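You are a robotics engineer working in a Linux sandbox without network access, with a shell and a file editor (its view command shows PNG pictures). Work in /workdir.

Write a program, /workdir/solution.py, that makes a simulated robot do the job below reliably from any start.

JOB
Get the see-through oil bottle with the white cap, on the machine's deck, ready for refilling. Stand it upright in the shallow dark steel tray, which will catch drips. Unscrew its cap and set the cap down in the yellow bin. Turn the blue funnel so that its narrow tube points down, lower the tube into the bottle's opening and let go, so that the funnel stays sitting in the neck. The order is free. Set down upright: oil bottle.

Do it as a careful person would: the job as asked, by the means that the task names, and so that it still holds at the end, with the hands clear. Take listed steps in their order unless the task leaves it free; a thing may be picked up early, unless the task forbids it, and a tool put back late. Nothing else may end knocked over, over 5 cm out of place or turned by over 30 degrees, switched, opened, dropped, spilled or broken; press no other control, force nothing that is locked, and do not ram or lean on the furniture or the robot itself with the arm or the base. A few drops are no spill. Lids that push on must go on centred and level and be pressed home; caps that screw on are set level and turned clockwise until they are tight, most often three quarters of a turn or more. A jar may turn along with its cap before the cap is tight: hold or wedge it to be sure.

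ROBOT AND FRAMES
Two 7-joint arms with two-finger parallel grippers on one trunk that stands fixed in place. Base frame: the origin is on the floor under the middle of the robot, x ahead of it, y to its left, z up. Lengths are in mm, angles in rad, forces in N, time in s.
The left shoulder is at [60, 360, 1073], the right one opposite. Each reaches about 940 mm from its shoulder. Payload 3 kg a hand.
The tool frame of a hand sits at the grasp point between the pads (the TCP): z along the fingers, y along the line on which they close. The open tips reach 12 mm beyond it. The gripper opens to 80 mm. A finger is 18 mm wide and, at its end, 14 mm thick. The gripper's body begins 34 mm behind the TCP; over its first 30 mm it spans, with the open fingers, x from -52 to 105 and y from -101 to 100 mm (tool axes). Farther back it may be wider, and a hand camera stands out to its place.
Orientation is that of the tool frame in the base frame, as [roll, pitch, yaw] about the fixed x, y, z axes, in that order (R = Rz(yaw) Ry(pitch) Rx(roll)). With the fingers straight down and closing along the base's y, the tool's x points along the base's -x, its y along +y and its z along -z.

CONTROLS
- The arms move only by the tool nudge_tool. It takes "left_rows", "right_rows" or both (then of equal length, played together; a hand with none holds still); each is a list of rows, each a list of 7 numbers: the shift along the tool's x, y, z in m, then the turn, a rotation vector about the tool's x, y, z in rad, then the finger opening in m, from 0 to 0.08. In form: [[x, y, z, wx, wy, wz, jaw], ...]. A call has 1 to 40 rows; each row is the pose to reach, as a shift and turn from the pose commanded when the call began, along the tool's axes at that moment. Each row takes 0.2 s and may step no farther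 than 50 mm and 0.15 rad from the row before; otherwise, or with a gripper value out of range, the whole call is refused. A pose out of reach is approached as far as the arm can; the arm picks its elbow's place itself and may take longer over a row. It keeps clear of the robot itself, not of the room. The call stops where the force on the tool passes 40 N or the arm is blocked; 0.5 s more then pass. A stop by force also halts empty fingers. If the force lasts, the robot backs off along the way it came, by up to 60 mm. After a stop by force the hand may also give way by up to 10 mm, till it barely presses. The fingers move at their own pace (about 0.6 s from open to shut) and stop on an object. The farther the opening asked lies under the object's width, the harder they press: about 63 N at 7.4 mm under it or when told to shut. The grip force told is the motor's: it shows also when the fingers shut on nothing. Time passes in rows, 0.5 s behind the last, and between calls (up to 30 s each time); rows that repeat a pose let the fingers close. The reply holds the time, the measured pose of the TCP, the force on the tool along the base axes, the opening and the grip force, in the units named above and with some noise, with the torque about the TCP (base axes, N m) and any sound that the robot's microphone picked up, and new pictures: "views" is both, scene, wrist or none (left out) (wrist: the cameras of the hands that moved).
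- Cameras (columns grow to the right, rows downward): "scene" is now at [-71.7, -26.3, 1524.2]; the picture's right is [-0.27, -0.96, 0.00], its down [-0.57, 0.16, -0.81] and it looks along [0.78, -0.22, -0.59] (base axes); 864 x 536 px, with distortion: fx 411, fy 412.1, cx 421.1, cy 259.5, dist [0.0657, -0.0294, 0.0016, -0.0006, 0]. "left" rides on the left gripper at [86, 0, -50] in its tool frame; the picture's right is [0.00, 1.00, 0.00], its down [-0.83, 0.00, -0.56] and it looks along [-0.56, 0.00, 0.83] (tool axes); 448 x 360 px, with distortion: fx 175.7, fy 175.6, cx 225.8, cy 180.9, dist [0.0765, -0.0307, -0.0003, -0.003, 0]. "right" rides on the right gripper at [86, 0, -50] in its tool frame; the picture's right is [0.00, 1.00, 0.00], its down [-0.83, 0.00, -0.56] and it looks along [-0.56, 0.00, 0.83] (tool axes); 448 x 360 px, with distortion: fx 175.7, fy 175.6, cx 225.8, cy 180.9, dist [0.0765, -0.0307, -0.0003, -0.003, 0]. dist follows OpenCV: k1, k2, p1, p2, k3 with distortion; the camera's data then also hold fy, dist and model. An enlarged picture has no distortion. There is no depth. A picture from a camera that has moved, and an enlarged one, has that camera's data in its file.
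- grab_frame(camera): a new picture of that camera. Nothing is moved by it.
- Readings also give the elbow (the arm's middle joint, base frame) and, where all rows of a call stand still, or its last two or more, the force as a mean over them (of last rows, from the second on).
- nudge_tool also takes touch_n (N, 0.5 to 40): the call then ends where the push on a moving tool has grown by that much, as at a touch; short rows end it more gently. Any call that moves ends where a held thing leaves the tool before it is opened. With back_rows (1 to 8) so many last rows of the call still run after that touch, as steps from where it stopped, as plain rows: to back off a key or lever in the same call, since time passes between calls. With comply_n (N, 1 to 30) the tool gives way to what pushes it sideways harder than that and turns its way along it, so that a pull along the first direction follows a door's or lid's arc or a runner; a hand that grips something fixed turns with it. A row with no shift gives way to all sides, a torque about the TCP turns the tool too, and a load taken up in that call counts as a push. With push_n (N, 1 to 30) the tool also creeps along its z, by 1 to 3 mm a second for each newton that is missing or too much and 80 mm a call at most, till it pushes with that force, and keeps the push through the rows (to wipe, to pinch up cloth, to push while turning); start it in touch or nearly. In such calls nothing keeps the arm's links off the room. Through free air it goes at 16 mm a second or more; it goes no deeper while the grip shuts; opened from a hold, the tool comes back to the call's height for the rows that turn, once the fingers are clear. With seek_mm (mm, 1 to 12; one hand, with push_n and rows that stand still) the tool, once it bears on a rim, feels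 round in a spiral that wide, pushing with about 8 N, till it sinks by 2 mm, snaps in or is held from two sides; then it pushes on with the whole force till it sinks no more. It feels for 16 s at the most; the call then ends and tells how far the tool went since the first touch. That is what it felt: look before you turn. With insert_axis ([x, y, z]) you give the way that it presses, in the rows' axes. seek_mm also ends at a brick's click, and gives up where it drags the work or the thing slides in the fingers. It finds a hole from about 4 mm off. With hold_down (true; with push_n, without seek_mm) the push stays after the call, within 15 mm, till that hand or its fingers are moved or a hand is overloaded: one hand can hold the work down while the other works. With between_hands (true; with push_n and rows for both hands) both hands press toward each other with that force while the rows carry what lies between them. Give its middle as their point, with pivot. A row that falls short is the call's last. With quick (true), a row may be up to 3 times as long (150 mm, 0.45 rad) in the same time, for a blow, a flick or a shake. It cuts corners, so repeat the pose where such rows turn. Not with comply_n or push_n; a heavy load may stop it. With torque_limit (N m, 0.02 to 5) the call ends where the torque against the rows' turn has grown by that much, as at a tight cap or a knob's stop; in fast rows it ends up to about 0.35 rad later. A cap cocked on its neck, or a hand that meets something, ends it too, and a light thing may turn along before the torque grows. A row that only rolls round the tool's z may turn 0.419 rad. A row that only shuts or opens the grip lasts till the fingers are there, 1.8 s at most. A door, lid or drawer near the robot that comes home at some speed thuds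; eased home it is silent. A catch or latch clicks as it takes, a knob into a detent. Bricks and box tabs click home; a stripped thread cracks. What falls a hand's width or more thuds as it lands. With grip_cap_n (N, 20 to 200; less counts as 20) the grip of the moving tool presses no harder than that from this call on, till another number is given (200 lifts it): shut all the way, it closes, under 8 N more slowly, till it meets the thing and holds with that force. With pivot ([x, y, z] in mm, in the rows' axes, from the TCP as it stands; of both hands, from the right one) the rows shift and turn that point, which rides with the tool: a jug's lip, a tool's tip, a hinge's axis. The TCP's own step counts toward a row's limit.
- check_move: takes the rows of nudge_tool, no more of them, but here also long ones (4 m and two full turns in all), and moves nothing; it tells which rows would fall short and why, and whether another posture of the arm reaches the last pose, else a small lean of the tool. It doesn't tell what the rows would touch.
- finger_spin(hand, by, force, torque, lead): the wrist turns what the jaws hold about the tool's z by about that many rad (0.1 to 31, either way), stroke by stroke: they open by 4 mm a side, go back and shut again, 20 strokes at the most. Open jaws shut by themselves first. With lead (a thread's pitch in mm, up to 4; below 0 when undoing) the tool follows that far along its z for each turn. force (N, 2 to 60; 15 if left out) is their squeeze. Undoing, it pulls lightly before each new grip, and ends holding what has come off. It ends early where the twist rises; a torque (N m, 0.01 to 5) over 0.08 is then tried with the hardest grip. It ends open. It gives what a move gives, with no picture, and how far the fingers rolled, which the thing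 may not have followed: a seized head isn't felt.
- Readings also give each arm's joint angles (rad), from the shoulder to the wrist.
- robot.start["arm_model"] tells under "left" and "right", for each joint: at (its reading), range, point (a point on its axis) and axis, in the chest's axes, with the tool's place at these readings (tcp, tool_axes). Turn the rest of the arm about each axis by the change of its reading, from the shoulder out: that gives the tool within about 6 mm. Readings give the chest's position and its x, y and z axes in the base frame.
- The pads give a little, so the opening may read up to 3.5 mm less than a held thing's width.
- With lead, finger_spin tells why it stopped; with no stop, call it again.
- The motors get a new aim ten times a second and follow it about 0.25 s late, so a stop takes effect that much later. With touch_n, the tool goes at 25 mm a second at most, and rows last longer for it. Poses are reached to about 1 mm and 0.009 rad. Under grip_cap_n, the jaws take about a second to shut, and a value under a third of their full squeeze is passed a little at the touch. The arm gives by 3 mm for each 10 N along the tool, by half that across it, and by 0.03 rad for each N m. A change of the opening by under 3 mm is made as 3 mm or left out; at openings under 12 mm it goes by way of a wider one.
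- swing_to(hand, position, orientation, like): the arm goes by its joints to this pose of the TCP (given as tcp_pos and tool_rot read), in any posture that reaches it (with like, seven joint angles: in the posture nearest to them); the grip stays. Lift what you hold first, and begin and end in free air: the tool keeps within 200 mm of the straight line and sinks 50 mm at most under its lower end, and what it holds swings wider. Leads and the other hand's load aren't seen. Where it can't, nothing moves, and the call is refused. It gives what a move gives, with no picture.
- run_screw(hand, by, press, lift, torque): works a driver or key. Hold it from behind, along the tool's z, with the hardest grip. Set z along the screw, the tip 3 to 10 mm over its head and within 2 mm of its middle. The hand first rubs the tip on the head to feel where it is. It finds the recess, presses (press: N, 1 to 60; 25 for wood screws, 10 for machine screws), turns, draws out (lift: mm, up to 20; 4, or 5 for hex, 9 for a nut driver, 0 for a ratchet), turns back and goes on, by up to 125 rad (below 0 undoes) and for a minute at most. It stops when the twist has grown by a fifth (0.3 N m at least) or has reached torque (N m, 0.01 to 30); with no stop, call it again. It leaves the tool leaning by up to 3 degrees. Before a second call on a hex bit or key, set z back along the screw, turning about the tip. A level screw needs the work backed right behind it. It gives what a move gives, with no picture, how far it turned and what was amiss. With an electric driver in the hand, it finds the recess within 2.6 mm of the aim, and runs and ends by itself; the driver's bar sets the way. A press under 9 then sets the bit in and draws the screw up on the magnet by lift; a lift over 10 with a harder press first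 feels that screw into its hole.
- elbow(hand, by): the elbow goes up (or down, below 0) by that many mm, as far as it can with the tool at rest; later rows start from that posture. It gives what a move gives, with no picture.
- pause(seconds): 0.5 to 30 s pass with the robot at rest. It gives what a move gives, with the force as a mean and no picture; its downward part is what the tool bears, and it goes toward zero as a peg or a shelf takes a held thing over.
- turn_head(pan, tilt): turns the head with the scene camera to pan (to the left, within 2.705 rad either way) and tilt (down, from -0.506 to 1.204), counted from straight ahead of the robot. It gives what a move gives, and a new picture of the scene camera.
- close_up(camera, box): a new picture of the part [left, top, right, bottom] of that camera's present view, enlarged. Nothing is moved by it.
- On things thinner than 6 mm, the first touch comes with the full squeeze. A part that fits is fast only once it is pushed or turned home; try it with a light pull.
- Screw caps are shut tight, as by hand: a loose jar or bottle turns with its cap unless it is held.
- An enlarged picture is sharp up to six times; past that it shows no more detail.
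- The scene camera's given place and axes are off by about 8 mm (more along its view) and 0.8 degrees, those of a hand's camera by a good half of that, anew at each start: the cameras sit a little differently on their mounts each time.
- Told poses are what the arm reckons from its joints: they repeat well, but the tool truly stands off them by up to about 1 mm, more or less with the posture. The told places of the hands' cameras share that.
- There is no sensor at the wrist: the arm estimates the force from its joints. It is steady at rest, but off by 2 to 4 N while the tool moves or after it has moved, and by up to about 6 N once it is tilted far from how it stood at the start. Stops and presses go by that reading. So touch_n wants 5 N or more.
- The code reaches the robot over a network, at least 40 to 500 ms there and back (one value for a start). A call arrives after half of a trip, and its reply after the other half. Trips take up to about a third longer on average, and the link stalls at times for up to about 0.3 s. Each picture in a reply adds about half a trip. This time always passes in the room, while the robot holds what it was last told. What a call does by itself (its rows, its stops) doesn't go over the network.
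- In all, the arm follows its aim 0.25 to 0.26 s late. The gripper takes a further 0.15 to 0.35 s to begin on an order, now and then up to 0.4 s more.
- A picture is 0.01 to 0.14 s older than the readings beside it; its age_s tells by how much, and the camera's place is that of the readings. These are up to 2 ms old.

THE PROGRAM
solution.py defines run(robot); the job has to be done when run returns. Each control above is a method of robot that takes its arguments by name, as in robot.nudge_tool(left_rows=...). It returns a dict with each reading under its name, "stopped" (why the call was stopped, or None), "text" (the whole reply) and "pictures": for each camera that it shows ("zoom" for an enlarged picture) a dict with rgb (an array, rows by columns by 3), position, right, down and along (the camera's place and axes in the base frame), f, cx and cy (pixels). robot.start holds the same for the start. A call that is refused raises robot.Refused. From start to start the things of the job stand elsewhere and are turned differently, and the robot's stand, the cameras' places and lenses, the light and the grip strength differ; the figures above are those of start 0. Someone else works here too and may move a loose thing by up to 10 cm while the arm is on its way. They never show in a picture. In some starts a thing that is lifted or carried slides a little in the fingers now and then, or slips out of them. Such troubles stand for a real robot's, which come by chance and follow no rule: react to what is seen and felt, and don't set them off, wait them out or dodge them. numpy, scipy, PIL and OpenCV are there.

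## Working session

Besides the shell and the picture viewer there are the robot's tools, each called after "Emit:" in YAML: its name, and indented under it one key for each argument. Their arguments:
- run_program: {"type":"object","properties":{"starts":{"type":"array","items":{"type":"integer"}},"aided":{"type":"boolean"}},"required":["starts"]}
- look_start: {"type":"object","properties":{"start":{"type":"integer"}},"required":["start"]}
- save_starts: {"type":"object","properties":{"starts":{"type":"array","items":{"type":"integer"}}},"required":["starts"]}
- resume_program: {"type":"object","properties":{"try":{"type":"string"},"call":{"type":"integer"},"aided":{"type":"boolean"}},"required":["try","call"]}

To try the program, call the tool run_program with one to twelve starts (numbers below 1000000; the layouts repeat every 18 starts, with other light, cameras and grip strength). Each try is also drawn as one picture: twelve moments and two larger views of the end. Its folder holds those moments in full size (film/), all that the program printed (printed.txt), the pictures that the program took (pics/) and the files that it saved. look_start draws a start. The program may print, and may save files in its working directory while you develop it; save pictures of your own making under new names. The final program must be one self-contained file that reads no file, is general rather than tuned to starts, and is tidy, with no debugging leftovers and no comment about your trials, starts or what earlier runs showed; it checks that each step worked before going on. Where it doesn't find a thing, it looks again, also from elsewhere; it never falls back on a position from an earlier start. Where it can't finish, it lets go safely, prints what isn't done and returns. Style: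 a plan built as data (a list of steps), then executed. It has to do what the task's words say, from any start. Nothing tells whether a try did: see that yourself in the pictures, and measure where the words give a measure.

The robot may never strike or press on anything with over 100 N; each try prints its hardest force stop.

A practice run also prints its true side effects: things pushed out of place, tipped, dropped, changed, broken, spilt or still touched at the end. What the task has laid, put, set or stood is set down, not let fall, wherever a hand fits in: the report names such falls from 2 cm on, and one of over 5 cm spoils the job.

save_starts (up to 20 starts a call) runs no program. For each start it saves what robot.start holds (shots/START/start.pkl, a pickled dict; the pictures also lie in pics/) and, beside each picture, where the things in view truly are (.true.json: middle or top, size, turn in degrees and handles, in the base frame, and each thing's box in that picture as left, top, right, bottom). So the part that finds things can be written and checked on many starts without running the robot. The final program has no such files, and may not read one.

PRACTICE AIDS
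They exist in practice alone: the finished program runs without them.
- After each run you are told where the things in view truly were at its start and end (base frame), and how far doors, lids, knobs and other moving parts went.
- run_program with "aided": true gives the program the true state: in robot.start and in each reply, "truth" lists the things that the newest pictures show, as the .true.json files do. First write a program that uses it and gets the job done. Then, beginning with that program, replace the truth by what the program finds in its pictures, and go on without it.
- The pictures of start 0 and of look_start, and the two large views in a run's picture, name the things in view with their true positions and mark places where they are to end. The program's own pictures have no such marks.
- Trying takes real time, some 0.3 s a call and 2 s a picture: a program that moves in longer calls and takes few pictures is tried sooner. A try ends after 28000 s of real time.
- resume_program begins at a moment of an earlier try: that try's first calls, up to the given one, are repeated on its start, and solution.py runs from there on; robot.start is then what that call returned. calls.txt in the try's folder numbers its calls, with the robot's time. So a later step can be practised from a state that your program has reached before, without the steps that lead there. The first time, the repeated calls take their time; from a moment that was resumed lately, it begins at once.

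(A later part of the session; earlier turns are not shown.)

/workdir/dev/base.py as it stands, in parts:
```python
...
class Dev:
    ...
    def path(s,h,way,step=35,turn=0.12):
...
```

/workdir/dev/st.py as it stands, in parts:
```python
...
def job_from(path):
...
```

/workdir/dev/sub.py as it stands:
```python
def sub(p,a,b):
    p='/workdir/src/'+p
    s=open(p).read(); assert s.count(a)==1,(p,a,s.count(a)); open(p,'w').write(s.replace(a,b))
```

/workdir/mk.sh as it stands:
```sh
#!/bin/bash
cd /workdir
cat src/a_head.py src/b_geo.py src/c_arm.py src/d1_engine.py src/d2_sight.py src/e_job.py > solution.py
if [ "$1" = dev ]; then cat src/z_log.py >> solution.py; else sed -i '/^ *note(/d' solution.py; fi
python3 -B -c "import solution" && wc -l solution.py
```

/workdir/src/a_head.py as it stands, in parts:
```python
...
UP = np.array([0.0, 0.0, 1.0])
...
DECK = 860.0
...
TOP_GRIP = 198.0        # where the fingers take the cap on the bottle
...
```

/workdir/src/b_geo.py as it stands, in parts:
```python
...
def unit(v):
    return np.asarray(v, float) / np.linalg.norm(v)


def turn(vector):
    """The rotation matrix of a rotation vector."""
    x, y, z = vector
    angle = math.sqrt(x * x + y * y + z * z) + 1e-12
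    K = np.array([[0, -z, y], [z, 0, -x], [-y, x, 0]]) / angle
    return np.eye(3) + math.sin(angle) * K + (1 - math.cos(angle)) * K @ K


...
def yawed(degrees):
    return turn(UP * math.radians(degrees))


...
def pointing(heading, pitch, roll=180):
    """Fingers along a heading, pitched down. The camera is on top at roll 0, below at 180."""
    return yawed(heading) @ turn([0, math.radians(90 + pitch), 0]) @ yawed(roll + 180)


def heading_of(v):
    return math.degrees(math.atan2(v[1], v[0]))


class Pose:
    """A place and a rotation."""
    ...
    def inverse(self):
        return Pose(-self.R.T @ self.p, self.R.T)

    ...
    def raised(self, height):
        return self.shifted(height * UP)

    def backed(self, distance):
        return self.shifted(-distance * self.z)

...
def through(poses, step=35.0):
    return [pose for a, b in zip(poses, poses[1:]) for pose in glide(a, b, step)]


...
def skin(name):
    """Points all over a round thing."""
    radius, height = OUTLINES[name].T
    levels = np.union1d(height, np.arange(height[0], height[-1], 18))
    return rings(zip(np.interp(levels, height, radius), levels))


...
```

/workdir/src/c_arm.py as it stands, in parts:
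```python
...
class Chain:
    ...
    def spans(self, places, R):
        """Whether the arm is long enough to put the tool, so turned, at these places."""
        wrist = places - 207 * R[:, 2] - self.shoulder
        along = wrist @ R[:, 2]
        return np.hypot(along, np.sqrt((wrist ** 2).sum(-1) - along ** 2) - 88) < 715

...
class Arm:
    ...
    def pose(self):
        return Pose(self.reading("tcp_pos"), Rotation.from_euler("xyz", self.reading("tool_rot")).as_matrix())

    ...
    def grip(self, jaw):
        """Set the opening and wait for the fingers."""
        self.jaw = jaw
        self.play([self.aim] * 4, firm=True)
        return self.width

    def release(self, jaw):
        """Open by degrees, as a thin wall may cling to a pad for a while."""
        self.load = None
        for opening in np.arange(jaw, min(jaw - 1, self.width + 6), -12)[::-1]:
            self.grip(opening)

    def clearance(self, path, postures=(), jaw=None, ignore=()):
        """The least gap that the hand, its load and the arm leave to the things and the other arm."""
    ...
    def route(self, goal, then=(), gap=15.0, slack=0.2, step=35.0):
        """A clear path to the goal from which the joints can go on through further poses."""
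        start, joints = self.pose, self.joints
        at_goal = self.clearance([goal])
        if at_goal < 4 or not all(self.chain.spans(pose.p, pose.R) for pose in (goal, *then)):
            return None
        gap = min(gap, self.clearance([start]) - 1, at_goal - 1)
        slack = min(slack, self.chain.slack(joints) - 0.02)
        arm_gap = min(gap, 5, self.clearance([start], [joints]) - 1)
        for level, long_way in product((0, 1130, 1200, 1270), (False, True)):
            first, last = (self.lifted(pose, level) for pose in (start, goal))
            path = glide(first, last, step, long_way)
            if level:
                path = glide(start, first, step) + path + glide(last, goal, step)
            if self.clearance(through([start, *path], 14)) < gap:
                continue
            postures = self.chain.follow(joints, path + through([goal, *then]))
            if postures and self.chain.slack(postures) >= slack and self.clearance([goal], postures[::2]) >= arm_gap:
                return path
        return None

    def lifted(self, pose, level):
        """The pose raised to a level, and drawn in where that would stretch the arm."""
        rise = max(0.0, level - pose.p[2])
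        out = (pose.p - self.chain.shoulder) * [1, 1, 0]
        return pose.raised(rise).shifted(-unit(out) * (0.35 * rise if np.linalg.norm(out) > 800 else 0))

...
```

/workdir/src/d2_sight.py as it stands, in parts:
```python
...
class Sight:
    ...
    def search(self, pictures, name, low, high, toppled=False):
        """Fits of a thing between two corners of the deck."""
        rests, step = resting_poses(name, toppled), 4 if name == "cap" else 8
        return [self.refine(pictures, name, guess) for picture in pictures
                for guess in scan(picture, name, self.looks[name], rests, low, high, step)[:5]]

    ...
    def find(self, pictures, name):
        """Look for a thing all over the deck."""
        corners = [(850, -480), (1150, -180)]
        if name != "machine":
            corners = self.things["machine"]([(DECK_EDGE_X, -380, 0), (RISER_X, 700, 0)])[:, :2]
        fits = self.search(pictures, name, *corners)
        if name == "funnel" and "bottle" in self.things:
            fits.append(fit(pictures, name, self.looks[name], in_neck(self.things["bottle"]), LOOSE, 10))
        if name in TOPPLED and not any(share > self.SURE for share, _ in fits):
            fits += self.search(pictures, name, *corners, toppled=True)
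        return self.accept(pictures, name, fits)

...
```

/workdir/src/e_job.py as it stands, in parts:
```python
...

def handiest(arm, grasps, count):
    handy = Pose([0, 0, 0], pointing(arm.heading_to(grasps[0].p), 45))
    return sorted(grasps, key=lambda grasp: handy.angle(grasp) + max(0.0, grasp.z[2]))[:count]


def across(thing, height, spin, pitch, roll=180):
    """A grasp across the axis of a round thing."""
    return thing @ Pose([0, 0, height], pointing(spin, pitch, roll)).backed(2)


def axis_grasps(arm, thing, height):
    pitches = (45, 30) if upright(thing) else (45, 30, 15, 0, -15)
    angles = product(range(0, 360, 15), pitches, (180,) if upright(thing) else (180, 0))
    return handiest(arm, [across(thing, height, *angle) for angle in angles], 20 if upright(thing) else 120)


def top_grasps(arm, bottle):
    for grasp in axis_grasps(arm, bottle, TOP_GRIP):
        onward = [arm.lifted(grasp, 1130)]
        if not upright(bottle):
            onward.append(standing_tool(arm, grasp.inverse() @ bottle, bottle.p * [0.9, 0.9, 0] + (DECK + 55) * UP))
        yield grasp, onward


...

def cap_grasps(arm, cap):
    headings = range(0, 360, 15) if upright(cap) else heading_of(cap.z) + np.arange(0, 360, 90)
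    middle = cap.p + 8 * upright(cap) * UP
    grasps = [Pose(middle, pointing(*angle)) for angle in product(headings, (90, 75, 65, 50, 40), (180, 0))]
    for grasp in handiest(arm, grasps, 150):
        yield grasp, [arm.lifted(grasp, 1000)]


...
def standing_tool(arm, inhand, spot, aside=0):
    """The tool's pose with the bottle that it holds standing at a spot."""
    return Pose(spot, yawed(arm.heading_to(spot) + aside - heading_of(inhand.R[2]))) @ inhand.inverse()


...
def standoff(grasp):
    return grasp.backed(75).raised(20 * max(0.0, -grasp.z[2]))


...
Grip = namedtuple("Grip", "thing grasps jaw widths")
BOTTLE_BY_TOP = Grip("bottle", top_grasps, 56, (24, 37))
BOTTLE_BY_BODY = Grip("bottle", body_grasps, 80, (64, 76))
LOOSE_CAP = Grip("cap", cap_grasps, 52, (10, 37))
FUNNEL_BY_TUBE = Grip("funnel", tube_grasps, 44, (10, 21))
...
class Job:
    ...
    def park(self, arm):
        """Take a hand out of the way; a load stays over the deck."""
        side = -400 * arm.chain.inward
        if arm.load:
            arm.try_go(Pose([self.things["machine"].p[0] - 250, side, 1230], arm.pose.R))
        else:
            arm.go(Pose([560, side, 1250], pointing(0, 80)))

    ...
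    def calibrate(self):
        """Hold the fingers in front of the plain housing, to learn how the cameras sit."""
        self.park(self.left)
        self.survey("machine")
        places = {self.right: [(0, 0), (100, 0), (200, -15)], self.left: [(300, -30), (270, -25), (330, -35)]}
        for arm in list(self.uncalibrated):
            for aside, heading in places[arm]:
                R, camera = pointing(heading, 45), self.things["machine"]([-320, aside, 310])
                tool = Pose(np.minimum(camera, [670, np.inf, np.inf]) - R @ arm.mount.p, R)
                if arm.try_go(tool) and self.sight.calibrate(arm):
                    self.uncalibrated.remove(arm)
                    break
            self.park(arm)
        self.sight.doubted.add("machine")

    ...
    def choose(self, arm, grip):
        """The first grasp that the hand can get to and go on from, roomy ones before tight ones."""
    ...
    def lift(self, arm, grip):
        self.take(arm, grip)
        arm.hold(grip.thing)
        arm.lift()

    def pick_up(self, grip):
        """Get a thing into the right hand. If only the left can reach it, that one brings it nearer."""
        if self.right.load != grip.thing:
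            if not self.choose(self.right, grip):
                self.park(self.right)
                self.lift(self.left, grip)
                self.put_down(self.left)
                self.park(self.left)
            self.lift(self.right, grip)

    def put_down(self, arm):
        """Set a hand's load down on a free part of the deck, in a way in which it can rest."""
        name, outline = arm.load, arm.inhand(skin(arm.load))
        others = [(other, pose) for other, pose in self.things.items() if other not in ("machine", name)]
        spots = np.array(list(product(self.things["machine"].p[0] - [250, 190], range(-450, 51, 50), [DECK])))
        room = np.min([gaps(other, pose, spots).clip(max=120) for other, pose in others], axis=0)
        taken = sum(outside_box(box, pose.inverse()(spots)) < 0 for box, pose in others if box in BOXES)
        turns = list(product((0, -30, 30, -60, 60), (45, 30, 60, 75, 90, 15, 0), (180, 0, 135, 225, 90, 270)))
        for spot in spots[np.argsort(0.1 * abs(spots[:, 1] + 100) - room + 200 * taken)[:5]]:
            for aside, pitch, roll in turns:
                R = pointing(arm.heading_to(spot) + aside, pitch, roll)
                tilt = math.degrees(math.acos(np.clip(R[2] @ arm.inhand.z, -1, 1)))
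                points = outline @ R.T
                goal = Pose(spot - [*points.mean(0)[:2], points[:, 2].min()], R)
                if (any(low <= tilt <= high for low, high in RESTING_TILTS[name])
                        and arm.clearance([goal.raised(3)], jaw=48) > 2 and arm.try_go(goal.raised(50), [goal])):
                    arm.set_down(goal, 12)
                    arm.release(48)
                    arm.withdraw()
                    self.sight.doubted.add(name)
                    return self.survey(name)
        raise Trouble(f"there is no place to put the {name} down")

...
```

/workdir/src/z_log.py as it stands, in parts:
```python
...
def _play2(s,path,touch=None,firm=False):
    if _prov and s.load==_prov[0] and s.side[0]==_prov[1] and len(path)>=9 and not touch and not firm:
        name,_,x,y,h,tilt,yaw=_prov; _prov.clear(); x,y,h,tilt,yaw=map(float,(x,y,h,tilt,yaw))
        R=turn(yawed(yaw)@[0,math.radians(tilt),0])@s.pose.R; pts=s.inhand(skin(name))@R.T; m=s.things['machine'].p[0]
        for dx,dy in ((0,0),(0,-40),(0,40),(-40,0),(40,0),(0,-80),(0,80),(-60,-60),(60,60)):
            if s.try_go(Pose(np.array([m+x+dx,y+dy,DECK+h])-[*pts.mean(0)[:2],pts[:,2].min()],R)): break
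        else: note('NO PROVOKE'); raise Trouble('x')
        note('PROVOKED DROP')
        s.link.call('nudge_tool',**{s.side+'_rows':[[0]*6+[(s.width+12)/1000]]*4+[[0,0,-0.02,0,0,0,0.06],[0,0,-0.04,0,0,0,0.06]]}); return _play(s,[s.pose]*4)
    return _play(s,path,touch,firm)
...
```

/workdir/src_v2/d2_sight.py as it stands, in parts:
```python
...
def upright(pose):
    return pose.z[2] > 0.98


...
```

```bash
cd /workdir; cat > /tmp/e3.py <<'E'
import sys; sys.path.insert(0,'dev')
from sub import sub
f='e_job.py'
sub(f,'''    middle = cap.p + 8 * upright(cap) * UP
    grasps = [Pose(middle, pointing(*angle)) for angle in product(headings, (90, 75, 65, 50, 40), (180, 0))]
''','''    out = (cap.p - arm.chain.shoulder) * [1, 1, 0]
    middle = cap.p + 8 * upright(cap) * UP - unit(out) * np.interp(np.linalg.norm(out), (870, 910), (0, 8))
    grasps = [Pose(middle, pointing(*angle)) for angle in product(headings, (90, 75, 65, 50, 40), (180, 0))]
''')
sub(f,'''    for grasp in axis_grasps(arm, bottle, TOP_GRIP):
        onward = [arm.lifted(grasp, 1130)]
        if not upright(bottle):
            onward.append(standing_tool(arm, grasp.inverse() @ bottle, bottle.p * [0.9, 0.9, 0] + (DECK + 55) * UP))
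        yield grasp, onward
''','''    for grasp in axis_grasps(arm, bottle, TOP_GRIP):
        yield grasp, [arm.lifted(grasp, 1130)]
''')
sub(f,'''def cap_grasps(''','''def toppled_grasps(arm, bottle):
    grasps = [across(bottle, 88, spin, pitch, 0).backed(6 + pitch / 2) for spin, pitch in product(range(0, 360, 10), (0, 10))]
    for grasp in sorted(grasps, key=lambda pose: pose.z[2])[:14]:
        yield grasp, [arm.lifted(grasp, 1050)]


def cap_grasps(''')
sub(f,'''LOOSE_CAP = ''','''TOPPLED_BOTTLE = Grip("bottle", toppled_grasps, 80, (64, 76))
LOOSE_CAP = ''')
sub(f,'''    def pick_up(self, grip):
        """Get a thing into the right hand. If only the left can reach it, that one brings it nearer."""
        if self.right.load != grip.thing:
            if not self.choose(self.right, grip):
                self.park(self.right)
                self.lift(self.left, grip)
                self.put_down(self.left)
                self.park(self.left)
            self.lift(self.right, grip)
''','''    def bring_near(self, grip):
        """Take a thing with either hand and set it down where the right hand gets at it."""
        arm = self.right if self.choose(self.right, grip) else self.left
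        self.park(arm.other)
        self.lift(arm, grip)
        self.put_down(arm)
        self.park(arm)

    def pick_up(self, grip):
        """Get a thing into the right hand."""
        if self.right.load != grip.thing:
            if not self.choose(self.right, grip):
                self.bring_near(grip)
            self.lift(self.right, grip)
''')
sub(f,'''        self.park(self.left)
        self.pick_up(BOTTLE_BY_TOP)
''','''        self.park(self.left)
        if not arm.load and not upright(self.things["bottle"]):
            self.bring_near(TOPPLED_BOTTLE)
        self.pick_up(BOTTLE_BY_TOP)
''')
sub(f,'arm.clearance([goal.raised(3)], jaw=48) > 2','arm.clearance([goal.raised(3)], jaw=opening) > 2')
sub(f,'''                    arm.release(48)
''','''                    arm.release(opening)
''')
sub(f,'''        name, outline = arm.load, arm.inhand(skin(arm.load))
''','''        name, outline, opening = arm.load, arm.inhand(skin(arm.load)), np.clip(arm.width + 14, 48, 80)
''')
sub('c_arm.py','product((0, 1130, 1200, 1270), (False, True))','product((0, 1040, 1130, 1200, 1270), (False, True))')
sub('d2_sight.py','''            fits += self.search(pictures, name, *corners, toppled=True)
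''','''            fits += [(0.87 * share, pose) for share, pose in self.search(pictures, name, *corners, toppled=True)]
''')
E
python3 /tmp/e3.py; ./mk.sh dev; cat > /tmp/t1.py <<'E'
import sys,time; sys.path.insert(0,'/workdir/dev')
from st import *
job=job_from('runs/028_start201/s130.pkl')
t=time.time(); c=job.choose(job.right,LOOSE_CAP); print(c and (c[0].p,c[0].z,c[0].x),time.time()-t)
import glob
job=job_from(sorted(glob.glob('runs/028_start214/s0*.pkl'))[-1])
print(job.things['bottle'].p,job.things['bottle'].z)
for a in job.arms:
    t=time.time(); c=job.choose(a,TOPPLED_BOTTLE); print(c and (c[0].p,c[0].z,c[0].x),time.time()-t)
E
python3 /tmp/t1.py
```

```text
1484 solution.py
None 1.534144639968872
[ 725.6 -229.1  897.8] [-0.1 -1.  -0. ]
(array([ 714.9, -316.6,  904.3]), array([ 0.3, -0. , -0.9]), array([-0.1, -1. , -0. ])) 0.18979191780090332
None 0.1739966869354248
```

```bash
cd /workdir; cat > /tmp/t1.py <<'E'
import sys,time; sys.path.insert(0,'/workdir/dev')
from st import *
job=job_from('runs/028_start201/s130.pkl')
arm=job.right; grip=LOOSE_CAP
print({k:v.p for k,v in job.things.items()})
for g,on in grip.grasps(arm,job.things['cap']):
    h=heading_of(g.z); p=math.degrees(math.asin(-g.z[2]))
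    if abs(h)<20 and p<60:
        way=through([standoff(g),g.backed(40),g],15)
        w=g.p-207*g.z-arm.chain.shoulder; al=w@g.z
        print(round(h),round(p),g.x[2]>0,g.p,round(arm.clearance(way,jaw=52,ignore=['cap']),1),round(np.hypot(al,np.sqrt(w@w-al*al)-88),1),arm.chain.spans(on[0].p,on[0].R), bool(arm.route(standoff(g),[g,*on],gap=6,slack=0.1)),bool(arm.route(standoff(g),[g],gap=6,slack=0.0)))
E
python3 /tmp/t1.py
```

```text
{'machine': array([ 960.1, -381.2,  860. ]), 'tray': array([836. ,  87.4, 860. ]), 'bin': array([ 728. , -503.4,  861.1]), 'bottle': array([793.1,  51.1, 863.9]), 'funnel': array([ 761.8, -109.3,  860. ]), 'cap': array([ 978.9, -342.8,  868. ])}
0 40 False [ 970.9 -342.9  876. ] -29.8 708.1 True False False
0 50 False [ 970.9 -342.9  876. ] -12.2 716.8 True False False
15 40 False [ 970.9 -342.9  876. ] -29.8 709.5 True True True
15 50 False [ 970.9 -342.9  876. ] -12.2 719.2 True False False
-15 40 False [ 970.9 -342.9  876. ] -29.8 710.1 True True True
-15 50 False [ 970.9 -342.9  876. ] -12.2 720.0 True False False
```

```bash
cd /workdir; python3 - <<'E'
import sys; sys.path.insert(0,'dev')
from sub import sub
sub('e_job.py','handiest(arm, grasps, 150)','handiest(arm, grasps)')
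sub('e_job.py','def handiest(arm, grasps, count):','def handiest(arm, grasps, count=None):')
E
./mk.sh dev; python3 /tmp/t1.py
```

```text
1484 solution.py
{'machine': array([ 960.1, -381.2,  860. ]), 'tray': array([836. ,  87.4, 860. ]), 'bin': array([ 728. , -503.4,  861.1]), 'bottle': array([793.1,  51.1, 863.9]), 'funnel': array([ 761.8, -109.3,  860. ]), 'cap': array([ 978.9, -342.8,  868. ])}
0 40 False [ 970.9 -342.9  876. ] -29.8 708.1 True False False
0 50 False [ 970.9 -342.9  876. ] -12.2 716.8 True False False
15 40 False [ 970.9 -342.9  876. ] -29.8 709.5 True True True
15 50 False [ 970.9 -342.9  876. ] -12.2 719.2 True False False
-15 40 False [ 970.9 -342.9  876. ] -29.8 710.1 True True True
-15 50 False [ 970.9 -342.9  876. ] -12.2 720.0 True False False
-15 50 True [ 970.9 -342.9  876. ] -27.6 720.0 True False False
-15 40 True [ 970.9 -342.9  876. ] -9.2 710.1 True False False
15 50 True [ 970.9 -342.9  876. ] -27.6 719.2 True False False
15 40 True [ 970.9 -342.9  876. ] -9.2 709.5 True False False
0 50 True [ 970.9 -342.9  876. ] -24.2 716.8 True False False
0 40 True [ 970.9 -342.9  876. ] -5.2 708.1 True False False
```

```bash
cd /workdir; python3 - <<'E'
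import sys; sys.path.insert(0,'dev')
from sub import sub
sub('e_job.py','handiest(arm, grasps):','handiest(arm, grasps, 150):')
sub('e_job.py','def handiest(arm, grasps, count=None):','def handiest(arm, grasps, count):')
sub('e_job.py','''    out = (cap.p - arm.chain.shoulder) * [1, 1, 0]
    middle = cap.p + 8 * upright(cap) * UP - unit(out) * np.interp(np.linalg.norm(out), (870, 910), (0, 8))
''','''    middle = cap.p + 8 * upright(cap) * UP
''')
E
./mk.sh dev; cat > dev/queue.txt <<'E'
bottle r -180 -200 20 -50 0
bottle r -130 -300 3 -32 90
bottle r -100 -280 3 -32 0
bottle r -150 -280 3 32 90
E
```

```text
1483 solution.py
```

Emit:
run_program:
  starts: [214,215,216,217]
  aided: true

```text
start 214: the program ran to its end; ended at 312 s after 142 calls; force stops 0; side effects: none; picture: runs/029_start214/film.png
truly, at the start (base frame, mm): lube oil bottle middle [925.0, -218.0, 959.0], turned 98.0 degrees; purge tray middle [808.0, 179.0, 880.0], turned -86.0 degrees; yellow regrind bin middle [837.0, -448.0, 910.0], turned 54.0 degrees; funnel middle [778.0, -155.0, 922.0], turned 89.0 degrees; oil bottle top [925.0, -218.0, 864.0], turned 98.0 degrees
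truly, at the end (base frame, mm): lube oil bottle middle [725.0, 142.0, 963.0], turned 136.0 degrees; purge tray middle [808.0, 179.0, 880.0], turned -86.0 degrees; yellow regrind bin middle [837.0, -448.0, 910.0], turned 54.0 degrees; funnel middle [733.0, 137.0, 1070.0], turned -33.0 degrees; oil bottle top [725.0, 142.0, 868.0], turned 136.0 degrees; work gloves middle [768.0, 498.0, 873.0], turned -85.0 degrees
truly, parts that move: injection unit slides from 0 (shut) to 240 (open) mm: 0 at the start, 0 to 0 on the way, 0 at the end
While trying to stand the bottle in the tray: x.
Done.

start 215: the program ran to its end; ended at 353 s after 142 calls; force stops 0; side effects: none; picture: runs/029_start215/film.png
truly, at the start (base frame, mm): lube oil bottle middle [929.0, -105.0, 959.0], turned 11.0 degrees; purge tray middle [840.0, 100.0, 880.0], turned 0.0 degrees; yellow regrind bin middle [803.0, -560.0, 910.0], turned -86.0 degrees; funnel middle [810.0, -120.0, 922.0], turned -90.0 degrees; oil bottle top [929.0, -105.0, 864.0], turned 11.0 degrees; work gloves middle [818.0, 398.0, 873.0], turned -85.0 degrees; lube oil bottle cap middle [929.0, -105.0, 1053.0], turned 11.0 degrees
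truly, at the end (base frame, mm): lube oil bottle middle [791.0, 49.0, 963.0], turned 29.0 degrees; purge tray middle [840.0, 100.0, 880.0], turned 0.0 degrees; yellow regrind bin middle [803.0, -560.0, 910.0], turned -86.0 degrees; funnel middle [792.0, 59.0, 1070.0], turned 87.0 degrees; oil bottle top [791.0, 49.0, 868.0], turned 29.0 degrees
truly, parts that move: injection unit slides from 0 (shut) to 240 (open) mm: 0 at the start, 0 to 0 on the way, 0 at the end
While trying to stand the bottle in the tray: x.
Done.

start 216: the program ran to its end; ended at 307 s after 136 calls; force stops 0; side effects: none; picture: runs/029_start216/film.png
truly, at the start (base frame, mm): lube oil bottle middle [868.0, -199.0, 959.0], turned -148.0 degrees; purge tray middle [890.0, 150.0, 880.0], turned 0.0 degrees; yellow regrind bin middle [863.0, -490.0, 910.0], turned -123.0 degrees; funnel middle [860.0, -70.0, 922.0], turned -90.0 degrees; oil bottle top [868.0, -199.0, 864.0], turned -148.0 degrees
truly, at the end (base frame, mm): lube oil bottle middle [843.0, 82.0, 963.0], turned -133.0 degrees; purge tray middle [890.0, 150.0, 880.0], turned 0.0 degrees; yellow regrind bin middle [863.0, -490.0, 910.0], turned -123.0 degrees; funnel middle [833.0, 81.0, 1070.0], turned -175.0 degrees; oil bottle top [843.0, 82.0, 868.0], turned -133.0 degrees
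truly, parts that move: injection unit slides from 0 (shut) to 240 (open) mm: 0 at the start, 0 to 0 on the way, 0 at the end
While trying to stand the bottle in the tray: x.
Done.

start 217: the program ran to its end; ended at 335 s after 142 calls; force stops 0; side effects: none; picture: runs/029_start217/film.png
truly, at the start (base frame, mm): lube oil bottle middle [880.0, -216.0, 959.0], turned -148.0 degrees; purge tray middle [749.0, 78.0, 880.0], turned -91.0 degrees; yellow regrind bin middle [842.0, -487.0, 910.0], turned -148.0 degrees; funnel middle [678.0, -183.0, 922.0], turned -100.0 degrees; oil bottle top [880.0, -216.0, 864.0], turned -148.0 degrees; lube oil bottle cap middle [880.0, -216.0, 1053.0], turned -148.0 degrees
truly, at the end (base frame, mm): lube oil bottle middle [743.0, 77.0, 963.0], turned -125.0 degrees; purge tray middle [749.0, 78.0, 880.0], turned -91.0 degrees; yellow regrind bin middle [842.0, -487.0, 910.0], turned -148.0 degrees; funnel middle [742.0, 87.0, 1070.0], turned 94.0 degrees; oil bottle top [743.0, 77.0, 868.0], turned -125.0 degrees; work gloves middle [768.0, 398.0, 873.0], turned -85.0 degrees
truly, parts that move: injection unit slides from 0 (shut) to 240 (open) mm: 0 at the start, 0 to 0 on the way, 0 at the end
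While trying to stand the bottle in the tray: x.
Done.
```

```bash
cd /workdir; head -qn1 runs/028_*/log.txt runs/029_*/log.txt; python3 - <<'E'
import sys; sys.path.insert(0,'dev')
from sub import sub
sub('z_log.py','''        R=turn(yawed(yaw)@[0,math.radians(tilt),0])@s.pose.R; pts=s.inhand(skin(name))@R.T; m=s.things['machine'].p[0]
        for dx,dy in ((0,0),(0,-40),(0,40),(-40,0),(40,0),(0,-80),(0,80),(-60,-60),(60,60)):
''','''        m=s.things['machine'].p[0]
        for sg,(dx,dy) in product((1,-1),((0,0),(0,-40),(0,40),(-40,0),(40,0),(0,-80),(0,80),(-60,-60),(60,60),(-80,0),(-80,60),(0,140))):
            R=turn(yawed(yaw)@[0,math.radians(sg*tilt),0])@s.pose.R; pts=s.inhand(skin(name))@R.T
''')
E
./mk.sh dev; cat > dev/queue.txt <<'E'
bottle r -150 -250 7 -35 90
bottle r -130 -300 7 -35 90
bottle r -130 -280 7 -35 0
bottle r -150 -280 7 35 45
E
```

```text
provoke []
provoke ['bottle', 'r', '-200', '-150', '20', '60', '90']
provoke ['bottle', 'r', '-180', '-200', '20', '-50', '0']
provoke ['bottle', 'r', '-180', '-250', '20', '-60', '90']
provoke ['bottle', 'r', '-180', '-200', '20', '-50', '0']
provoke ['bottle', 'r', '-100', '-280', '3', '-32', '0']
provoke ['bottle', 'r', '-150', '-280', '3', '32', '90']
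provoke ['bottle', 'r', '-130', '-300', '3', '-32', '90']
1484 solution.py
```

Emit:
run_program:
  starts: [218,219,220,221]
  aided: true

```text
start 218: the program ran to its end; ended at 428 s after 94 calls; force stops 0; side effects: oil bottle tipped; picture: runs/030_start218/film.png
truly, at the start (base frame, mm): lube oil bottle middle [939.0, -290.0, 959.0], turned -178.0 degrees; purge tray middle [822.0, 140.0, 880.0], turned 82.0 degrees; yellow regrind bin middle [835.0, -487.0, 910.0], turned -174.0 degrees; funnel middle [762.0, -88.0, 922.0], turned -30.0 degrees; oil bottle top [939.0, -290.0, 864.0], turned -178.0 degrees
truly, at the end (base frame, mm): lube oil bottle middle [863.0, -338.0, 935.0], turned 177.0 degrees; purge tray middle [822.0, 140.0, 880.0], turned 82.0 degrees; yellow regrind bin middle [834.0, -498.0, 910.0], turned -174.0 degrees; funnel middle [762.0, -88.0, 922.0], turned -30.0 degrees; oil bottle top [875.0, -254.0, 891.0], turned 177.0 degrees; lube oil bottle cap middle [850.0, -421.0, 978.0], turned 177.0 degrees
truly, parts that move: injection unit slides from 0 (shut) to 240 (open) mm: 0 at the start, 0 to 0 on the way, 0 at the end
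While trying to stand the bottle in the tray: the bottle has slipped out of the right hand.
While trying to stand the bottle in the tray: cannot find the bottle.
While trying to stand the bottle in the tray: cannot find the bottle.
While trying to stand the bottle in the tray: the bottle is not to be seen.
While trying to stand the bottle in the tray: cannot find the bottle.
Not done: stand the bottle in the tray; unscrew the cap; set the cap down in the bin; turn the funnel over; seat the funnel in the neck.

start 219: the program ran to its end; ended at 224 s after 68 calls; force stops 0; side effects: oil bottle tipped; picture: runs/030_start219/film.png
truly, at the start (base frame, mm): lube oil bottle middle [889.0, -321.0, 959.0], turned -75.0 degrees; purge tray middle [838.0, 87.0, 880.0], turned -85.0 degrees; yellow regrind bin middle [727.0, -504.0, 910.0], turned -37.0 degrees; funnel middle [760.0, -120.0, 922.0], turned -90.0 degrees; oil bottle top [889.0, -321.0, 864.0], turned -75.0 degrees; lube oil bottle cap middle [889.0, -321.0, 1053.0], turned -75.0 degrees; work gloves middle [768.0, 398.0, 873.0], turned -85.0 degrees
truly, at the end (base frame, mm): lube oil bottle middle [858.0, -327.0, 896.0], turned 88.0 degrees; purge tray middle [838.0, 87.0, 880.0], turned -85.0 degrees; yellow regrind bin middle [727.0, -504.0, 910.0], turned -37.0 degrees; funnel middle [760.0, -120.0, 922.0], turned -90.0 degrees; oil bottle top [763.0, -330.0, 896.0], turned 88.0 degrees; work gloves middle [768.0, 398.0, 873.0], turned -85.0 degrees
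truly, parts that move: injection unit slides from 0 (shut) to 240 (open) mm: 0 at the start, 0 to 0 on the way, 0 at the end
While trying to stand the bottle in the tray: the bottle has slipped out of the right hand.
While trying to stand the bottle in the tray: the left hand has no room to grip the bottle.
While trying to stand the bottle in the tray: the left hand has no room to grip the bottle.
While trying to stand the bottle in the tray: the left hand has no room to grip the bottle.
While trying to stand the bottle in the tray: the left hand has no room to grip the bottle.
Not done: stand the bottle in the tray; unscrew the cap; set the cap down in the bin; turn the funnel over; seat the funnel in the neck.

start 220: the program ran to its end; ended at 583 s after 232 calls; force stops 0; side effects: none; picture: runs/030_start220/film.png
truly, at the start (base frame, mm): lube oil bottle middle [749.0, -203.0, 959.0], turned -124.0 degrees; purge tray middle [792.0, 147.0, 880.0], turned 85.0 degrees; yellow regrind bin middle [878.0, -424.0, 910.0], turned -161.0 degrees; funnel middle [810.0, -70.0, 922.0], turned -90.0 degrees; oil bottle top [749.0, -203.0, 864.0], turned -124.0 degrees; lube oil bottle cap middle [749.0, -203.0, 1053.0], turned -124.0 degrees
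truly, at the end (base frame, mm): lube oil bottle middle [743.0, 128.0, 963.0], turned 76.0 degrees; purge tray middle [792.0, 147.0, 880.0], turned 85.0 degrees; yellow regrind bin middle [878.0, -424.0, 910.0], turned -161.0 degrees; funnel middle [733.0, 129.0, 1070.0], turned 176.0 degrees; oil bottle top [743.0, 128.0, 868.0], turned 76.0 degrees
truly, parts that move: injection unit slides from 0 (shut) to 240 (open) mm: 0 at the start, 0 to 0 on the way, 0 at the end
While trying to stand the bottle in the tray: the bottle has slipped out of the right hand.
While trying to turn the funnel over: the left hand has no room to grip the funnel.
While trying to turn the funnel over: the funnel is not to be seen.
While trying to turn the funnel over: the funnel is not to be seen.
Done.

start 221: the program ran to its end; ended at 349 s after 163 calls; force stops 0; side effects: none; picture: runs/030_start221/film.png
truly, at the start (base frame, mm): lube oil bottle middle [793.0, -277.0, 959.0], turned -95.0 degrees; purge tray middle [840.0, 150.0, 880.0], turned 0.0 degrees; yellow regrind bin middle [804.0, -458.0, 910.0], turned 115.0 degrees; funnel middle [945.0, -158.0, 922.0], turned -136.0 degrees; oil bottle top [793.0, -277.0, 864.0], turned -95.0 degrees; lube oil bottle cap middle [793.0, -277.0, 1053.0], turned -95.0 degrees
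truly, at the end (base frame, mm): lube oil bottle middle [795.0, 56.0, 963.0], turned -81.0 degrees; purge tray middle [840.0, 150.0, 880.0], turned 0.0 degrees; yellow regrind bin middle [804.0, -458.0, 910.0], turned 115.0 degrees; funnel middle [785.0, 56.0, 1070.0], turned -179.0 degrees; oil bottle top [795.0, 56.0, 868.0], turned -81.0 degrees
truly, parts that move: injection unit slides from 0 (shut) to 240 (open) mm: 0 at the start, 0 to 0 on the way, 0 at the end
While trying to stand the bottle in the tray: the bottle has slipped out of the right hand.
Done.
```

```bash
cd /workdir; awk '/PROVOKED/{f=1} /== unscrew/{f=0} f' runs/030_start220/log.txt | cut -c1-190 | sed 's/ q\[[^]]*\]//' | head -60; echo; awk '/== turn the/{f=1} f' runs/030_start220/log.txt | cut -c1-190 | grep -v "lube oil" | head -90
```

```text
PROVOKED DROP
30 r t93.0 n6 [839.2 -240.2 1089.5] F[1.0 1.8 -0.2] w59.7/0.0 >> heard: thud
      * lube oil bottle [815.0, -177.0, 896.0] 129.0 90
      * lube oil bottle cap [888.0, -117.0, 896.0] 129.0 90
31 r t95.2 n4 [839.2 -240.2 1089.4] F[1.0 1.6 -0.2] w0.0/51.3
TROUBLE the bottle has slipped out of the right hand
32 r t97.1 n4 [839.2 -240.2 1089.3] F[1.0 1.7 -0.2] w8.2/0.0
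33 r t99.0 n4 [839.3 -240.2 1089.4] F[1.0 1.7 -0.2] w19.9/0.0
34 r t100.9 n4 [839.3 -240.2 1089.4] F[1.0 1.6 -0.2] w32.0/0.0
35 r t102.9 n4 [839.3 -240.2 1089.4] F[1.0 1.7 -0.2] w44.1/0.0
36 l t105.1 n4 [560.7 401.4 1250.2] F[1.4 -0.4 0.5] w80.0/0.0
37 r t108.2 n11 [559.8 -399.6 1250.0] F[1.0 0.6 0.4] w44.1/0.0
38 l t109.2 n1 [559.3 400.0 1250.4] F[2.5 -0.4 0.6] w80.0/0.0
cpu 122.1
== stand the bottle in the tray
39 r t110.9 n4 [690.1 -399.8 1249.4] F[-0.2 0.2 -0.4] w44.1/0.1
41 r t113.7 n8 [689.5 -130.7 1250.5] F[-0.6 0.8 0.3] w44.1/0.1
43 l t116.5 n8 [691.0 170.8 1250.4] F[-0.9 0.6 0.2] w80.0/0.0
   44 see bottle x3 ok q0.78/0.41 n30 [ 740.9 -242.6  897. ] tilt 90.4 yaw 151 err [ 2.3 -2.7  0.3] dtilt 0.4
45 l t149.1 n8 [559.4 399.5 1248.9] F[1.8 -1.0 0.6] w80.0/0.0
46 l t153.0 n1 [560.9 399.7 1250.6] F[1.1 -0.4 1.4] w80.0/0.1
47 r t161.8 n24 [764.8 -155.9 1063.4] F[0.4 1.9 2.0] w80.0/0.1
48 r t164.6 n9 [792.4 -165.4 993.5] F[-0.4 1.0 0.9] w80.0/0.0
   49 see bottle x1 ok q1.10/0.00 n1 [ 738.3 -238.5  895.4] tilt 89.2 yaw 29 err [-0.7  1.9  0.7] dtilt -0.8
50 r t167.9 n5 [795.4 -169.8 943.2] F[-0.8 1.5 0.4] w80.0/0.0
51 r t170.4 n9 [803.4 -179.3 903.2] F[1.2 0.5 0.7] w80.0/0.0
   52 see bottle x1 ok q1.15/0.00 n1 [ 738.2 -238.2  895.1] tilt 89.5 yaw 79 err [-0.5  1.9 -0.1] dtilt -0.5
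53 r t172.9 n4 [803.4 -179.7 903.5] F[3.4 1.5 1.7] w69.0/68.2
54 r t174.2 n2 [803.8 -179.7 912.7] F[1.4 0.3 -4.4] w69.0/67.3
      * lube oil bottle [815.0, -176.0, 905.0] 130.0 90
      * lube oil bottle cap [888.0, -115.0, 904.0] 130.0 90
55 r t176.7 n5 [803.8 -180.1 957.8] F[0.4 0.9 -4.0] w69.0/67.7
      * lube oil bottle [815.0, -176.0, 950.0] 130.0 90
      * lube oil bottle cap [888.0, -116.0, 950.0] 130.0 90
56 r t184.2 n15 [749.4 -245.9 998.6] F[3.4 2.2 -3.3] w69.0/68.2
      * lube oil bottle [757.0, -251.0, 1010.0] 54.0 1
      * lube oil bottle cap [759.0, -251.0, 1105.0] 54.0 1
57 r t188.0 n15 [749.8 -246.0 947.4] F[3.7 3.1 -3.5] w69.0/67.8 >> stopped in row 15 (right hand): the force on the tool changed by as much as was aske
      * lube oil bottle [757.0, -252.0, 959.0] 53.0 1
      * lube oil bottle cap [758.0, -252.0, 1054.0] 53.0 1
58 r t189.0 n1 [749.7 -245.6 948.6] F[3.5 3.0 -4.3] w69.0/67.6
59 r t190.3 n3 [750.0 -246.3 947.6] F[3.3 3.7 -3.4] w69.0/68.2 >> stopped in row 3 (right hand): the force on the tool changed by as much as was asked;
60 r t192.1 n4 [749.2 -246.0 947.3] F[3.5 4.0 0.1] w80.0/0.1
61 r t194.7 n9 [679.2 -219.3 957.0] F[3.8 2.1 -0.3] w80.0/0.0
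62 r t200.6 n25 [689.9 -386.2 1228.8] F[-1.0 1.0 0.7] w80.0/0.1
63 r t201.7 n2 [690.5 -400.0 1250.5] F[-0.5 1.7 -0.2] w80.0/0.1
65 r t204.5 n8 [689.1 -130.7 1248.7] F[-0.2 0.4 0.7] w80.0/0.1
67 l t207.3 n8 [689.5 170.5 1250.5] F[0.7 0.2 0.4] w80.0/0.1
   68 see bottle x3 ok q0.74/0.36 n30 [ 758.  -253.2  860.1] tilt 0.0 yaw 0 err [ 1.  -1.2  0.1] dtilt 0.0
69 r t240.2 n9 [561.7 -400.8 1248.1] F[0.5 1.8 -0.3] w80.0/0.1
70 r t243.1 n7 [704.9 -269.9 1127.9] F[2.6 0.7 -0.9] w56.2/0.1
   71 see bottle x1 ok q1.10/0.00 n1 [ 756.7 -250.9  860.4] tilt 0.0 yaw 0 err [-0.3  1.1  0.4] dtilt 0.0
72 r t246.2 n4 [728.1 -257.6 1087.5] F[2.1 0.8 -1.1] w56.2/0.0
73 r t248.5 n8 [755.6 -251.3 1059.7] F[2.4 1.6 -0.3] w56.2/0.0
   74 see bottle x1 ok q1.09/0.00 n1 [ 756.7 -249.3  860.1] tilt 0.0 yaw 0 err [-0.3  2.7  0.1] dtilt 0.0
75 r t250.9 n4 [755.6 -251.1 1059.6] F[2.9 1.7 -0.1] w32.8/68.0
76 r t252.1 n2 [755.7 -250.8 1068.4] F[2.4 1.1 -4.3] w32.8/68.5
      * lube oil bottle [757.0, -251.0, 968.0] 53.0 1
      * lube oil bottle cap [757.0, -253.0, 1063.0] 53.0 1
77 r t254.4 n5 [755.9 -251.3 1114.6] F[2.8 2.6 -4.6] w32.8/68.1

== turn the funnel over
140 r t400.1 n19 [759.6 -76.1 1027.9] F[2.7 2.6 -0.7] w43.3/0.1 q[0.71 0.48 -0.34 1.88 0.11 0.03 0.11]
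   141 see funnel x1 ok q1.03/0.00 n1 [810.  -57.1 860. ] tilt 0.0 yaw -90 err [-0.   2.9  0.5] dtilt 0.0
142 r t403.1 n4 [781.1 -64.8 989.4] F[2.2 2.1 0.2] w43.3/0.1 q[0.64 0.61 -0.27 1.78 0.12 0.0 0.09]
143 r t405.4 n8 [808.3 -57.6 961.2] F[1.1 2.0 -0.4] w43.3/0.1 q[0.6 0.73 -0.23 1.64 0.13 0.02 0.09]
   144 see funnel x1 ok q0.98/0.00 n1 [808.9 -57.2 860.1] tilt 0.0 yaw -90 err [-1.1  2.8  0.6] dtilt 0.0
145 r t408.1 n4 [808.3 -57.6 961.4] F[1.8 1.5 0.3] w16.0/67.8 q[0.6 0.73 -0.24 1.64 0.13 0.01 0.09]
146 r t409.3 n2 [808.2 -57.5 971.0] F[1.2 1.4 -1.2] w16.0/68.2 q[0.6 0.71 -0.24 1.64 0.12 0.02 0.09]
      * funnel [810.0, -70.0, 932.0] -90.0 0
147 r t411.3 n5 [808.5 -58.4 1015.8] F[3.0 1.9 0.2] w16.0/68.6 q[0.62 0.64 -0.26 1.64 0.11 0.1 0.09]
      * funnel [810.0, -71.0, 977.0] -90.0 0
148 r t416.8 n23 [735.5 -195.1 1101.0] F[2.5 1.4 -1.3] w16.0/68.3 q[-1.04 1.02 1.59 2.01 1.14 -0.08 0.73]
      * funnel [747.0, -160.0, 1119.0] 149.0 117
   149 see funnel x1 ok q0.87/0.00 n1 [ 784.3 -113.9 1148.7] tilt 115.3 yaw 150 err [-1.1  3.1  3.7] dtilt -1.7
TROUBLE the left hand has no room to grip the funnel
150 l t419.0 n4 [561.1 401.2 1249.6] F[-0.5 0.0 2.9] w80.0/0.0 q[-0.03 -0.29 -0.05 1.97 0.0 1.29 -0.09]
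151 r t421.1 n7 [757.0 -400.6 1229.4] F[2.1 0.7 -0.4] w16.0/67.9 q[-1.4 0.6 1.45 1.82 0.9 0.62 1.22]
      * funnel [768.0, -365.0, 1249.0] 149.0 117
152 l t422.1 n1 [560.1 399.9 1249.7] F[1.1 0.5 0.7] w80.0/0.1 q[-0.03 -0.29 -0.05 1.97 0.0 1.28 -0.08]
cpu 1.8
== turn the funnel over
153 r t425.0 n7 [733.7 -199.2 1095.1] F[-0.5 -0.4 -1.2] w15.6/67.6 q[-1.0 0.86 1.27 1.84 0.91 0.78 1.52]
      * funnel [745.0, -169.0, 1123.0] 174.0 122
   154 see funnel x1 ok q0.67/0.53 n5 [ 779.6 -120.7 1149.7] tilt 122.0 yaw 178 err [-1.   3.4 -0.1] dtilt -0.0
155 l t429.8 n16 [722.1 -37.4 1186.8] F[0.6 -1.1 2.4] w36.3/0.0 q[0.22 0.43 0.24 1.47 1.1 0.9 1.23]
   157 see funnel x2 NO q0.51/0.37 n5 [ 779.3 -121.3 1151. ] tilt 123.3 yaw 178 err [-1.6  3.9 -1.3] dtilt 1.3
TROUBLE the funnel is not to be seen
158 l t432.9 n4 [722.4 -36.4 1186.6] F[-0.1 -1.6 1.7] w50.3/0.1 q[0.21 0.43 0.24 1.47 1.1 0.89 1.22]
159 r t436.1 n7 [757.6 -397.6 1230.3] F[-0.3 0.1 -2.7] w15.6/68.2 q[-1.13 0.81 1.21 1.44 0.74 1.25 1.83]
      * funnel [769.0, -364.0, 1259.0] 174.0 120
160 l t440.8 n16 [562.4 399.2 1249.1] F[2.8 -0.2 0.7] w50.3/0.0 q[-0.04 -0.29 -0.04 1.97 0.01 1.28 -0.08]
161 r t446.5 n24 [752.6 -134.3 1042.4] F[1.3 1.5 0.0] w15.6/67.7 q[-0.22 0.43 0.56 2.0 -0.05 -0.03 0.19]
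      * funnel [753.0, -131.0, 996.0] -95.0 19
162 r t447.8 n3 [752.6 -101.6 1018.9] F[2.5 1.3 -0.3] w15.6/68.1 q[0.27 0.44 0.06 1.95 -0.26 -0.02 0.22]
      * funnel [757.0, -113.0, 973.0] -85.0 5
163 r t451.4 n15 [753.0 -100.2 972.9] F[1.4 2.5 0.0] w15.6/67.7 q[0.3 0.52 0.01 1.94 -0.27 -0.11 0.23] >> stopped in row 14 (right hand): the force on the tool changed by as much as was aske
      * funnel [757.0, -111.0, 926.0] -85.0 4
164 r t452.3 n1 [752.4 -100.2 975.0] F[1.1 1.4 0.0] w15.6/68.1 q[0.3 0.52 0.02 1.95 -0.27 -0.11 0.23]
      * funnel [757.0, -111.0, 929.0] -85.0 4
165 r t453.7 n4 [752.5 -100.0 971.8] F[0.6 0.7 -0.2] w15.6/68.3 q[0.31 0.52 0.01 1.94 -0.27 -0.11 0.23] >> stopped in row 3 (right hand): the force on the tool changed by as much as was aske
      * funnel [757.0, -111.0, 926.0] -85.0 3
166 r t455.7 n4 [752.6 -100.1 971.8] F[1.7 1.9 0.1] w23.4/0.2 q[0.33 0.52 -0.01 1.94 -0.26 -0.11 0.24]
      * funnel [755.0, -112.0, 922.0] -85.0 0
167 r t457.8 n4 [752.6 -100.1 971.8] F[1.7 1.9 0.1] w35.5/0.0 q[0.33 0.52 -0.01 1.94 -0.26 -0.11 0.24]
168 r t459.5 n4 [752.6 -100.1 971.8] F[1.7 1.9 0.1] w47.6/0.2 q[0.33 0.52 -0.01 1.94 -0.26 -0.11 0.24]
169 r t462.1 n9 [702.3 -118.5 1035.8] F[2.3 1.3 -1.2] w47.6/0.0 q[0.28 0.27 0.04 2.15 -0.26 -0.06 0.23]
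170 r t465.3 n11 [690.9 -400.4 1249.5] F[0.3 0.8 0.2] w47.6/0.1 q[-0.24 0.22 0.21 1.35 -0.04 1.51 -0.04]
172 r t468.1 n8 [688.3 -129.5 1251.3] F[-1.0 0.7 -1.1] w47.6/0.0 q[0.12 0.39 0.34 1.11 -0.16 1.59 0.42]
174 l t470.8 n8 [689.7 170.6 1250.6] F[1.5 0.4 2.2] w50.3/0.1 q[0.17 0.32 0.17 1.2 -0.08 1.56 0.33]
   175 see funnel x3 ok q0.88/0.22 n16 [ 755.4 -104.5  859.9] tilt 0.0 yaw -84 err [ 1.4 -2.4  0.4] dtilt 0.0
cpu 2.9
== turn the funnel over
176 r t475.1 n7 [705.2 -124.4 1028.4] F[1.0 1.0 -0.9] w43.7/0.0 q[0.16 0.29 0.13 2.14 -0.4 -0.07 0.32]
   177 see funnel x1 ok q1.01/0.00 n1 [752.6 -98.9 859.9] tilt 0.0 yaw -84 err [-1.4  3.1  0.4] dtilt 0.0
178 r t478.2 n4 [724.6 -110.5 989.1] F[1.9 2.3 0.0] w43.7/0.0 q[0.31 0.42 -0.02 2.06 -0.4 -0.13 0.36]
179 r t480.7 n9 [751.2 -99.0 961.1] F[1.8 2.5 -0.1] w43.7/0.0 q[0.33 0.54 -0.03 1.94 -0.39 -0.14 0.35]
   180 see funnel x1 ok q0.93/0.33 n6 [752.9 -99.8 859.8] tilt 0.0 yaw -84 err [-1.1  2.3  0.3] dtilt 0.0
181 r t483.5 n4 [751.2 -99.3 961.2] F[2.5 3.0 -0.6] w16.0/68.2 q[0.31 0.54 -0.01 1.94 -0.39 -0.13 0.35]
182 r t484.7 n2 [751.3 -99.3 972.1] F[1.6 2.9 -0.3] w16.0/68.1 q[0.3 0.52 0.01 1.94 -0.39 -0.11 0.34]
      * funnel [754.0, -111.0, 933.0] -85.0 0
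183 r t486.8 n5 [751.3 -99.7 1016.4] F[2.0 2.1 -0.8] w16.0/68.6 q[0.22 0.44 0.1 1.94 -0.38 -0.02 0.31]
      * funnel [754.0, -112.0, 975.0] -85.0 1
184 r t494.3 n31 [735.4 -195.5 1100.6] F[1.8 1.9 -1.5] w16.0/68.0 q[-0.74 0.35 1.01 1.98 2.2 0.46 0.03]
      * funnel [747.0, -161.0, 1117.0] 142.0 120
   185 see funnel x1 ok q0.83/0.00 n1 [ 781.2 -116.3 1151. ] tilt 118.3 yaw 144 err [-1.7  3.1  2.6] dtilt -1.7
186 l t499.8 n13 [725.4 -58.2 1233.6] F[2.2 -0.9 1.0] w36.3/0.0 q[0.07 0.54 0.54 1.21 0.46 0.96 -0.94]
   188 see funnel x2 ok q0.78/0.43 n5 [ 781.8 -116.5 1151.1] tilt 118.4 yaw 144 err [-1.4  3.2  2.7] dtilt -1.6
189 l t503.3 n4 [730.5 -85.2 1197.1] F[1.9 -1.1 1.9] w36.3/0.1 q[0.12 0.61 0.53 1.2 0.44 0.9 -0.94]
190 l t505.6 n8 [735.8 -114.3 1170.5] F[2.4 -0.8 2.3] w36.3/0.1 q[0.19 0.7 0.52 1.13 0.4 0.86 -0.92]
   192 see funnel x2 NO q0.54/0.44 n5 [ 781.7 -116.4 1150.9] tilt 117.6 yaw 143 err [-2.3  3.3  3.4] dtilt -2.4
TROUBLE the funnel is not to be seen
193 l t508.5 n4 [735.9 -114.2 1170.6] F[2.4 -1.2 2.0] w50.3/0.1 q[0.19 0.7 0.52 1.13 0.4 0.86 -0.92]
194 l t511.3 n9 [727.4 -59.3 1231.4] F[0.8 0.7 2.0] w50.3/0.1 q[0.08 0.55 0.54 1.2 0.46 0.96 -0.94]
195 r t513.5 n7 [757.2 -400.7 1229.6] F[2.2 0.8 -1.5] w16.0/67.5 q[-1.06 0.18 0.93 1.87 1.58 0.76 0.72]
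      * funnel [768.0, -366.0, 1247.0] 142.0 120
196 l t517.9 n14 [558.4 398.2 1251.1] F[1.6 -1.2 1.3] w50.3/0.1 q[-0.32 -0.3 0.2 1.98 0.09 1.29 -0.14]
cpu 4.1
== turn the funnel over
197 r t520.9 n11 [735.1 -196.8 1096.6] F[0.5 0.1 -2.7] w15.6/68.2 q[-0.72 0.7 0.87 1.66 1.11 1.2 1.66]
      * funnel [748.0, -167.0, 1126.0] -172.0 120
   198 see funnel x1 ok q0.73/0.57 n5 [ 779.6 -114.6 1149.1] tilt 118.2 yaw -166 err [-0.3  2.2  1.3] dtilt -1.8
199 l t526.9 n18 [718.3 -42.1 1206.3] F[1.0 0.5 4.9] w36.3/0.2 q[-0.01 0.43 0.56 1.49 0.8 0.75 1.7]
   201 see funnel x2 ok q0.67/0.46 n5 [ 781.5 -116.9 1150.3] tilt 119.2 yaw -165 err [0.6 1.1 1.5] dtilt -0.8
202 l t530.2 n4 [726.3 -75.9 1180.1] F[1.3 -1.0 1.0] w36.3/0.0 q[0.08 0.53 0.54 1.4 0.72 0.73 1.75]
203 l t532.5 n8 [732.5 -108.1 1159.7] F[0.8 -1.8 2.9] w36.3/0.0 q[0.16 0.62 0.52 1.31 0.67 0.69 1.79]
   205 see funnel x2 ok q0.64/0.38 n5 [ 782.  -118.4 1151.4] tilt 120.2 yaw -166 err [0.5 0.4 1.7] dtilt 0.2
206 l t535.5 n4 [730.9 -108.9 1159.8] F[-0.3 -0.4 0.9] w3.5/68.4 q[0.15 0.62 0.52 1.31 0.67 0.71 1.79]
      * funnel [749.0, -166.0, 1125.0] -168.0 117
207 r t537.4 n4 [735.7 -196.8 1097.2] F[-0.9 -1.1 -2.7] w32.0/0.1 q[-0.72 0.7 0.87 1.66 1.1 1.2 1.66]
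      * funnel [753.0, -164.0, 1125.0] -166.0 118
```

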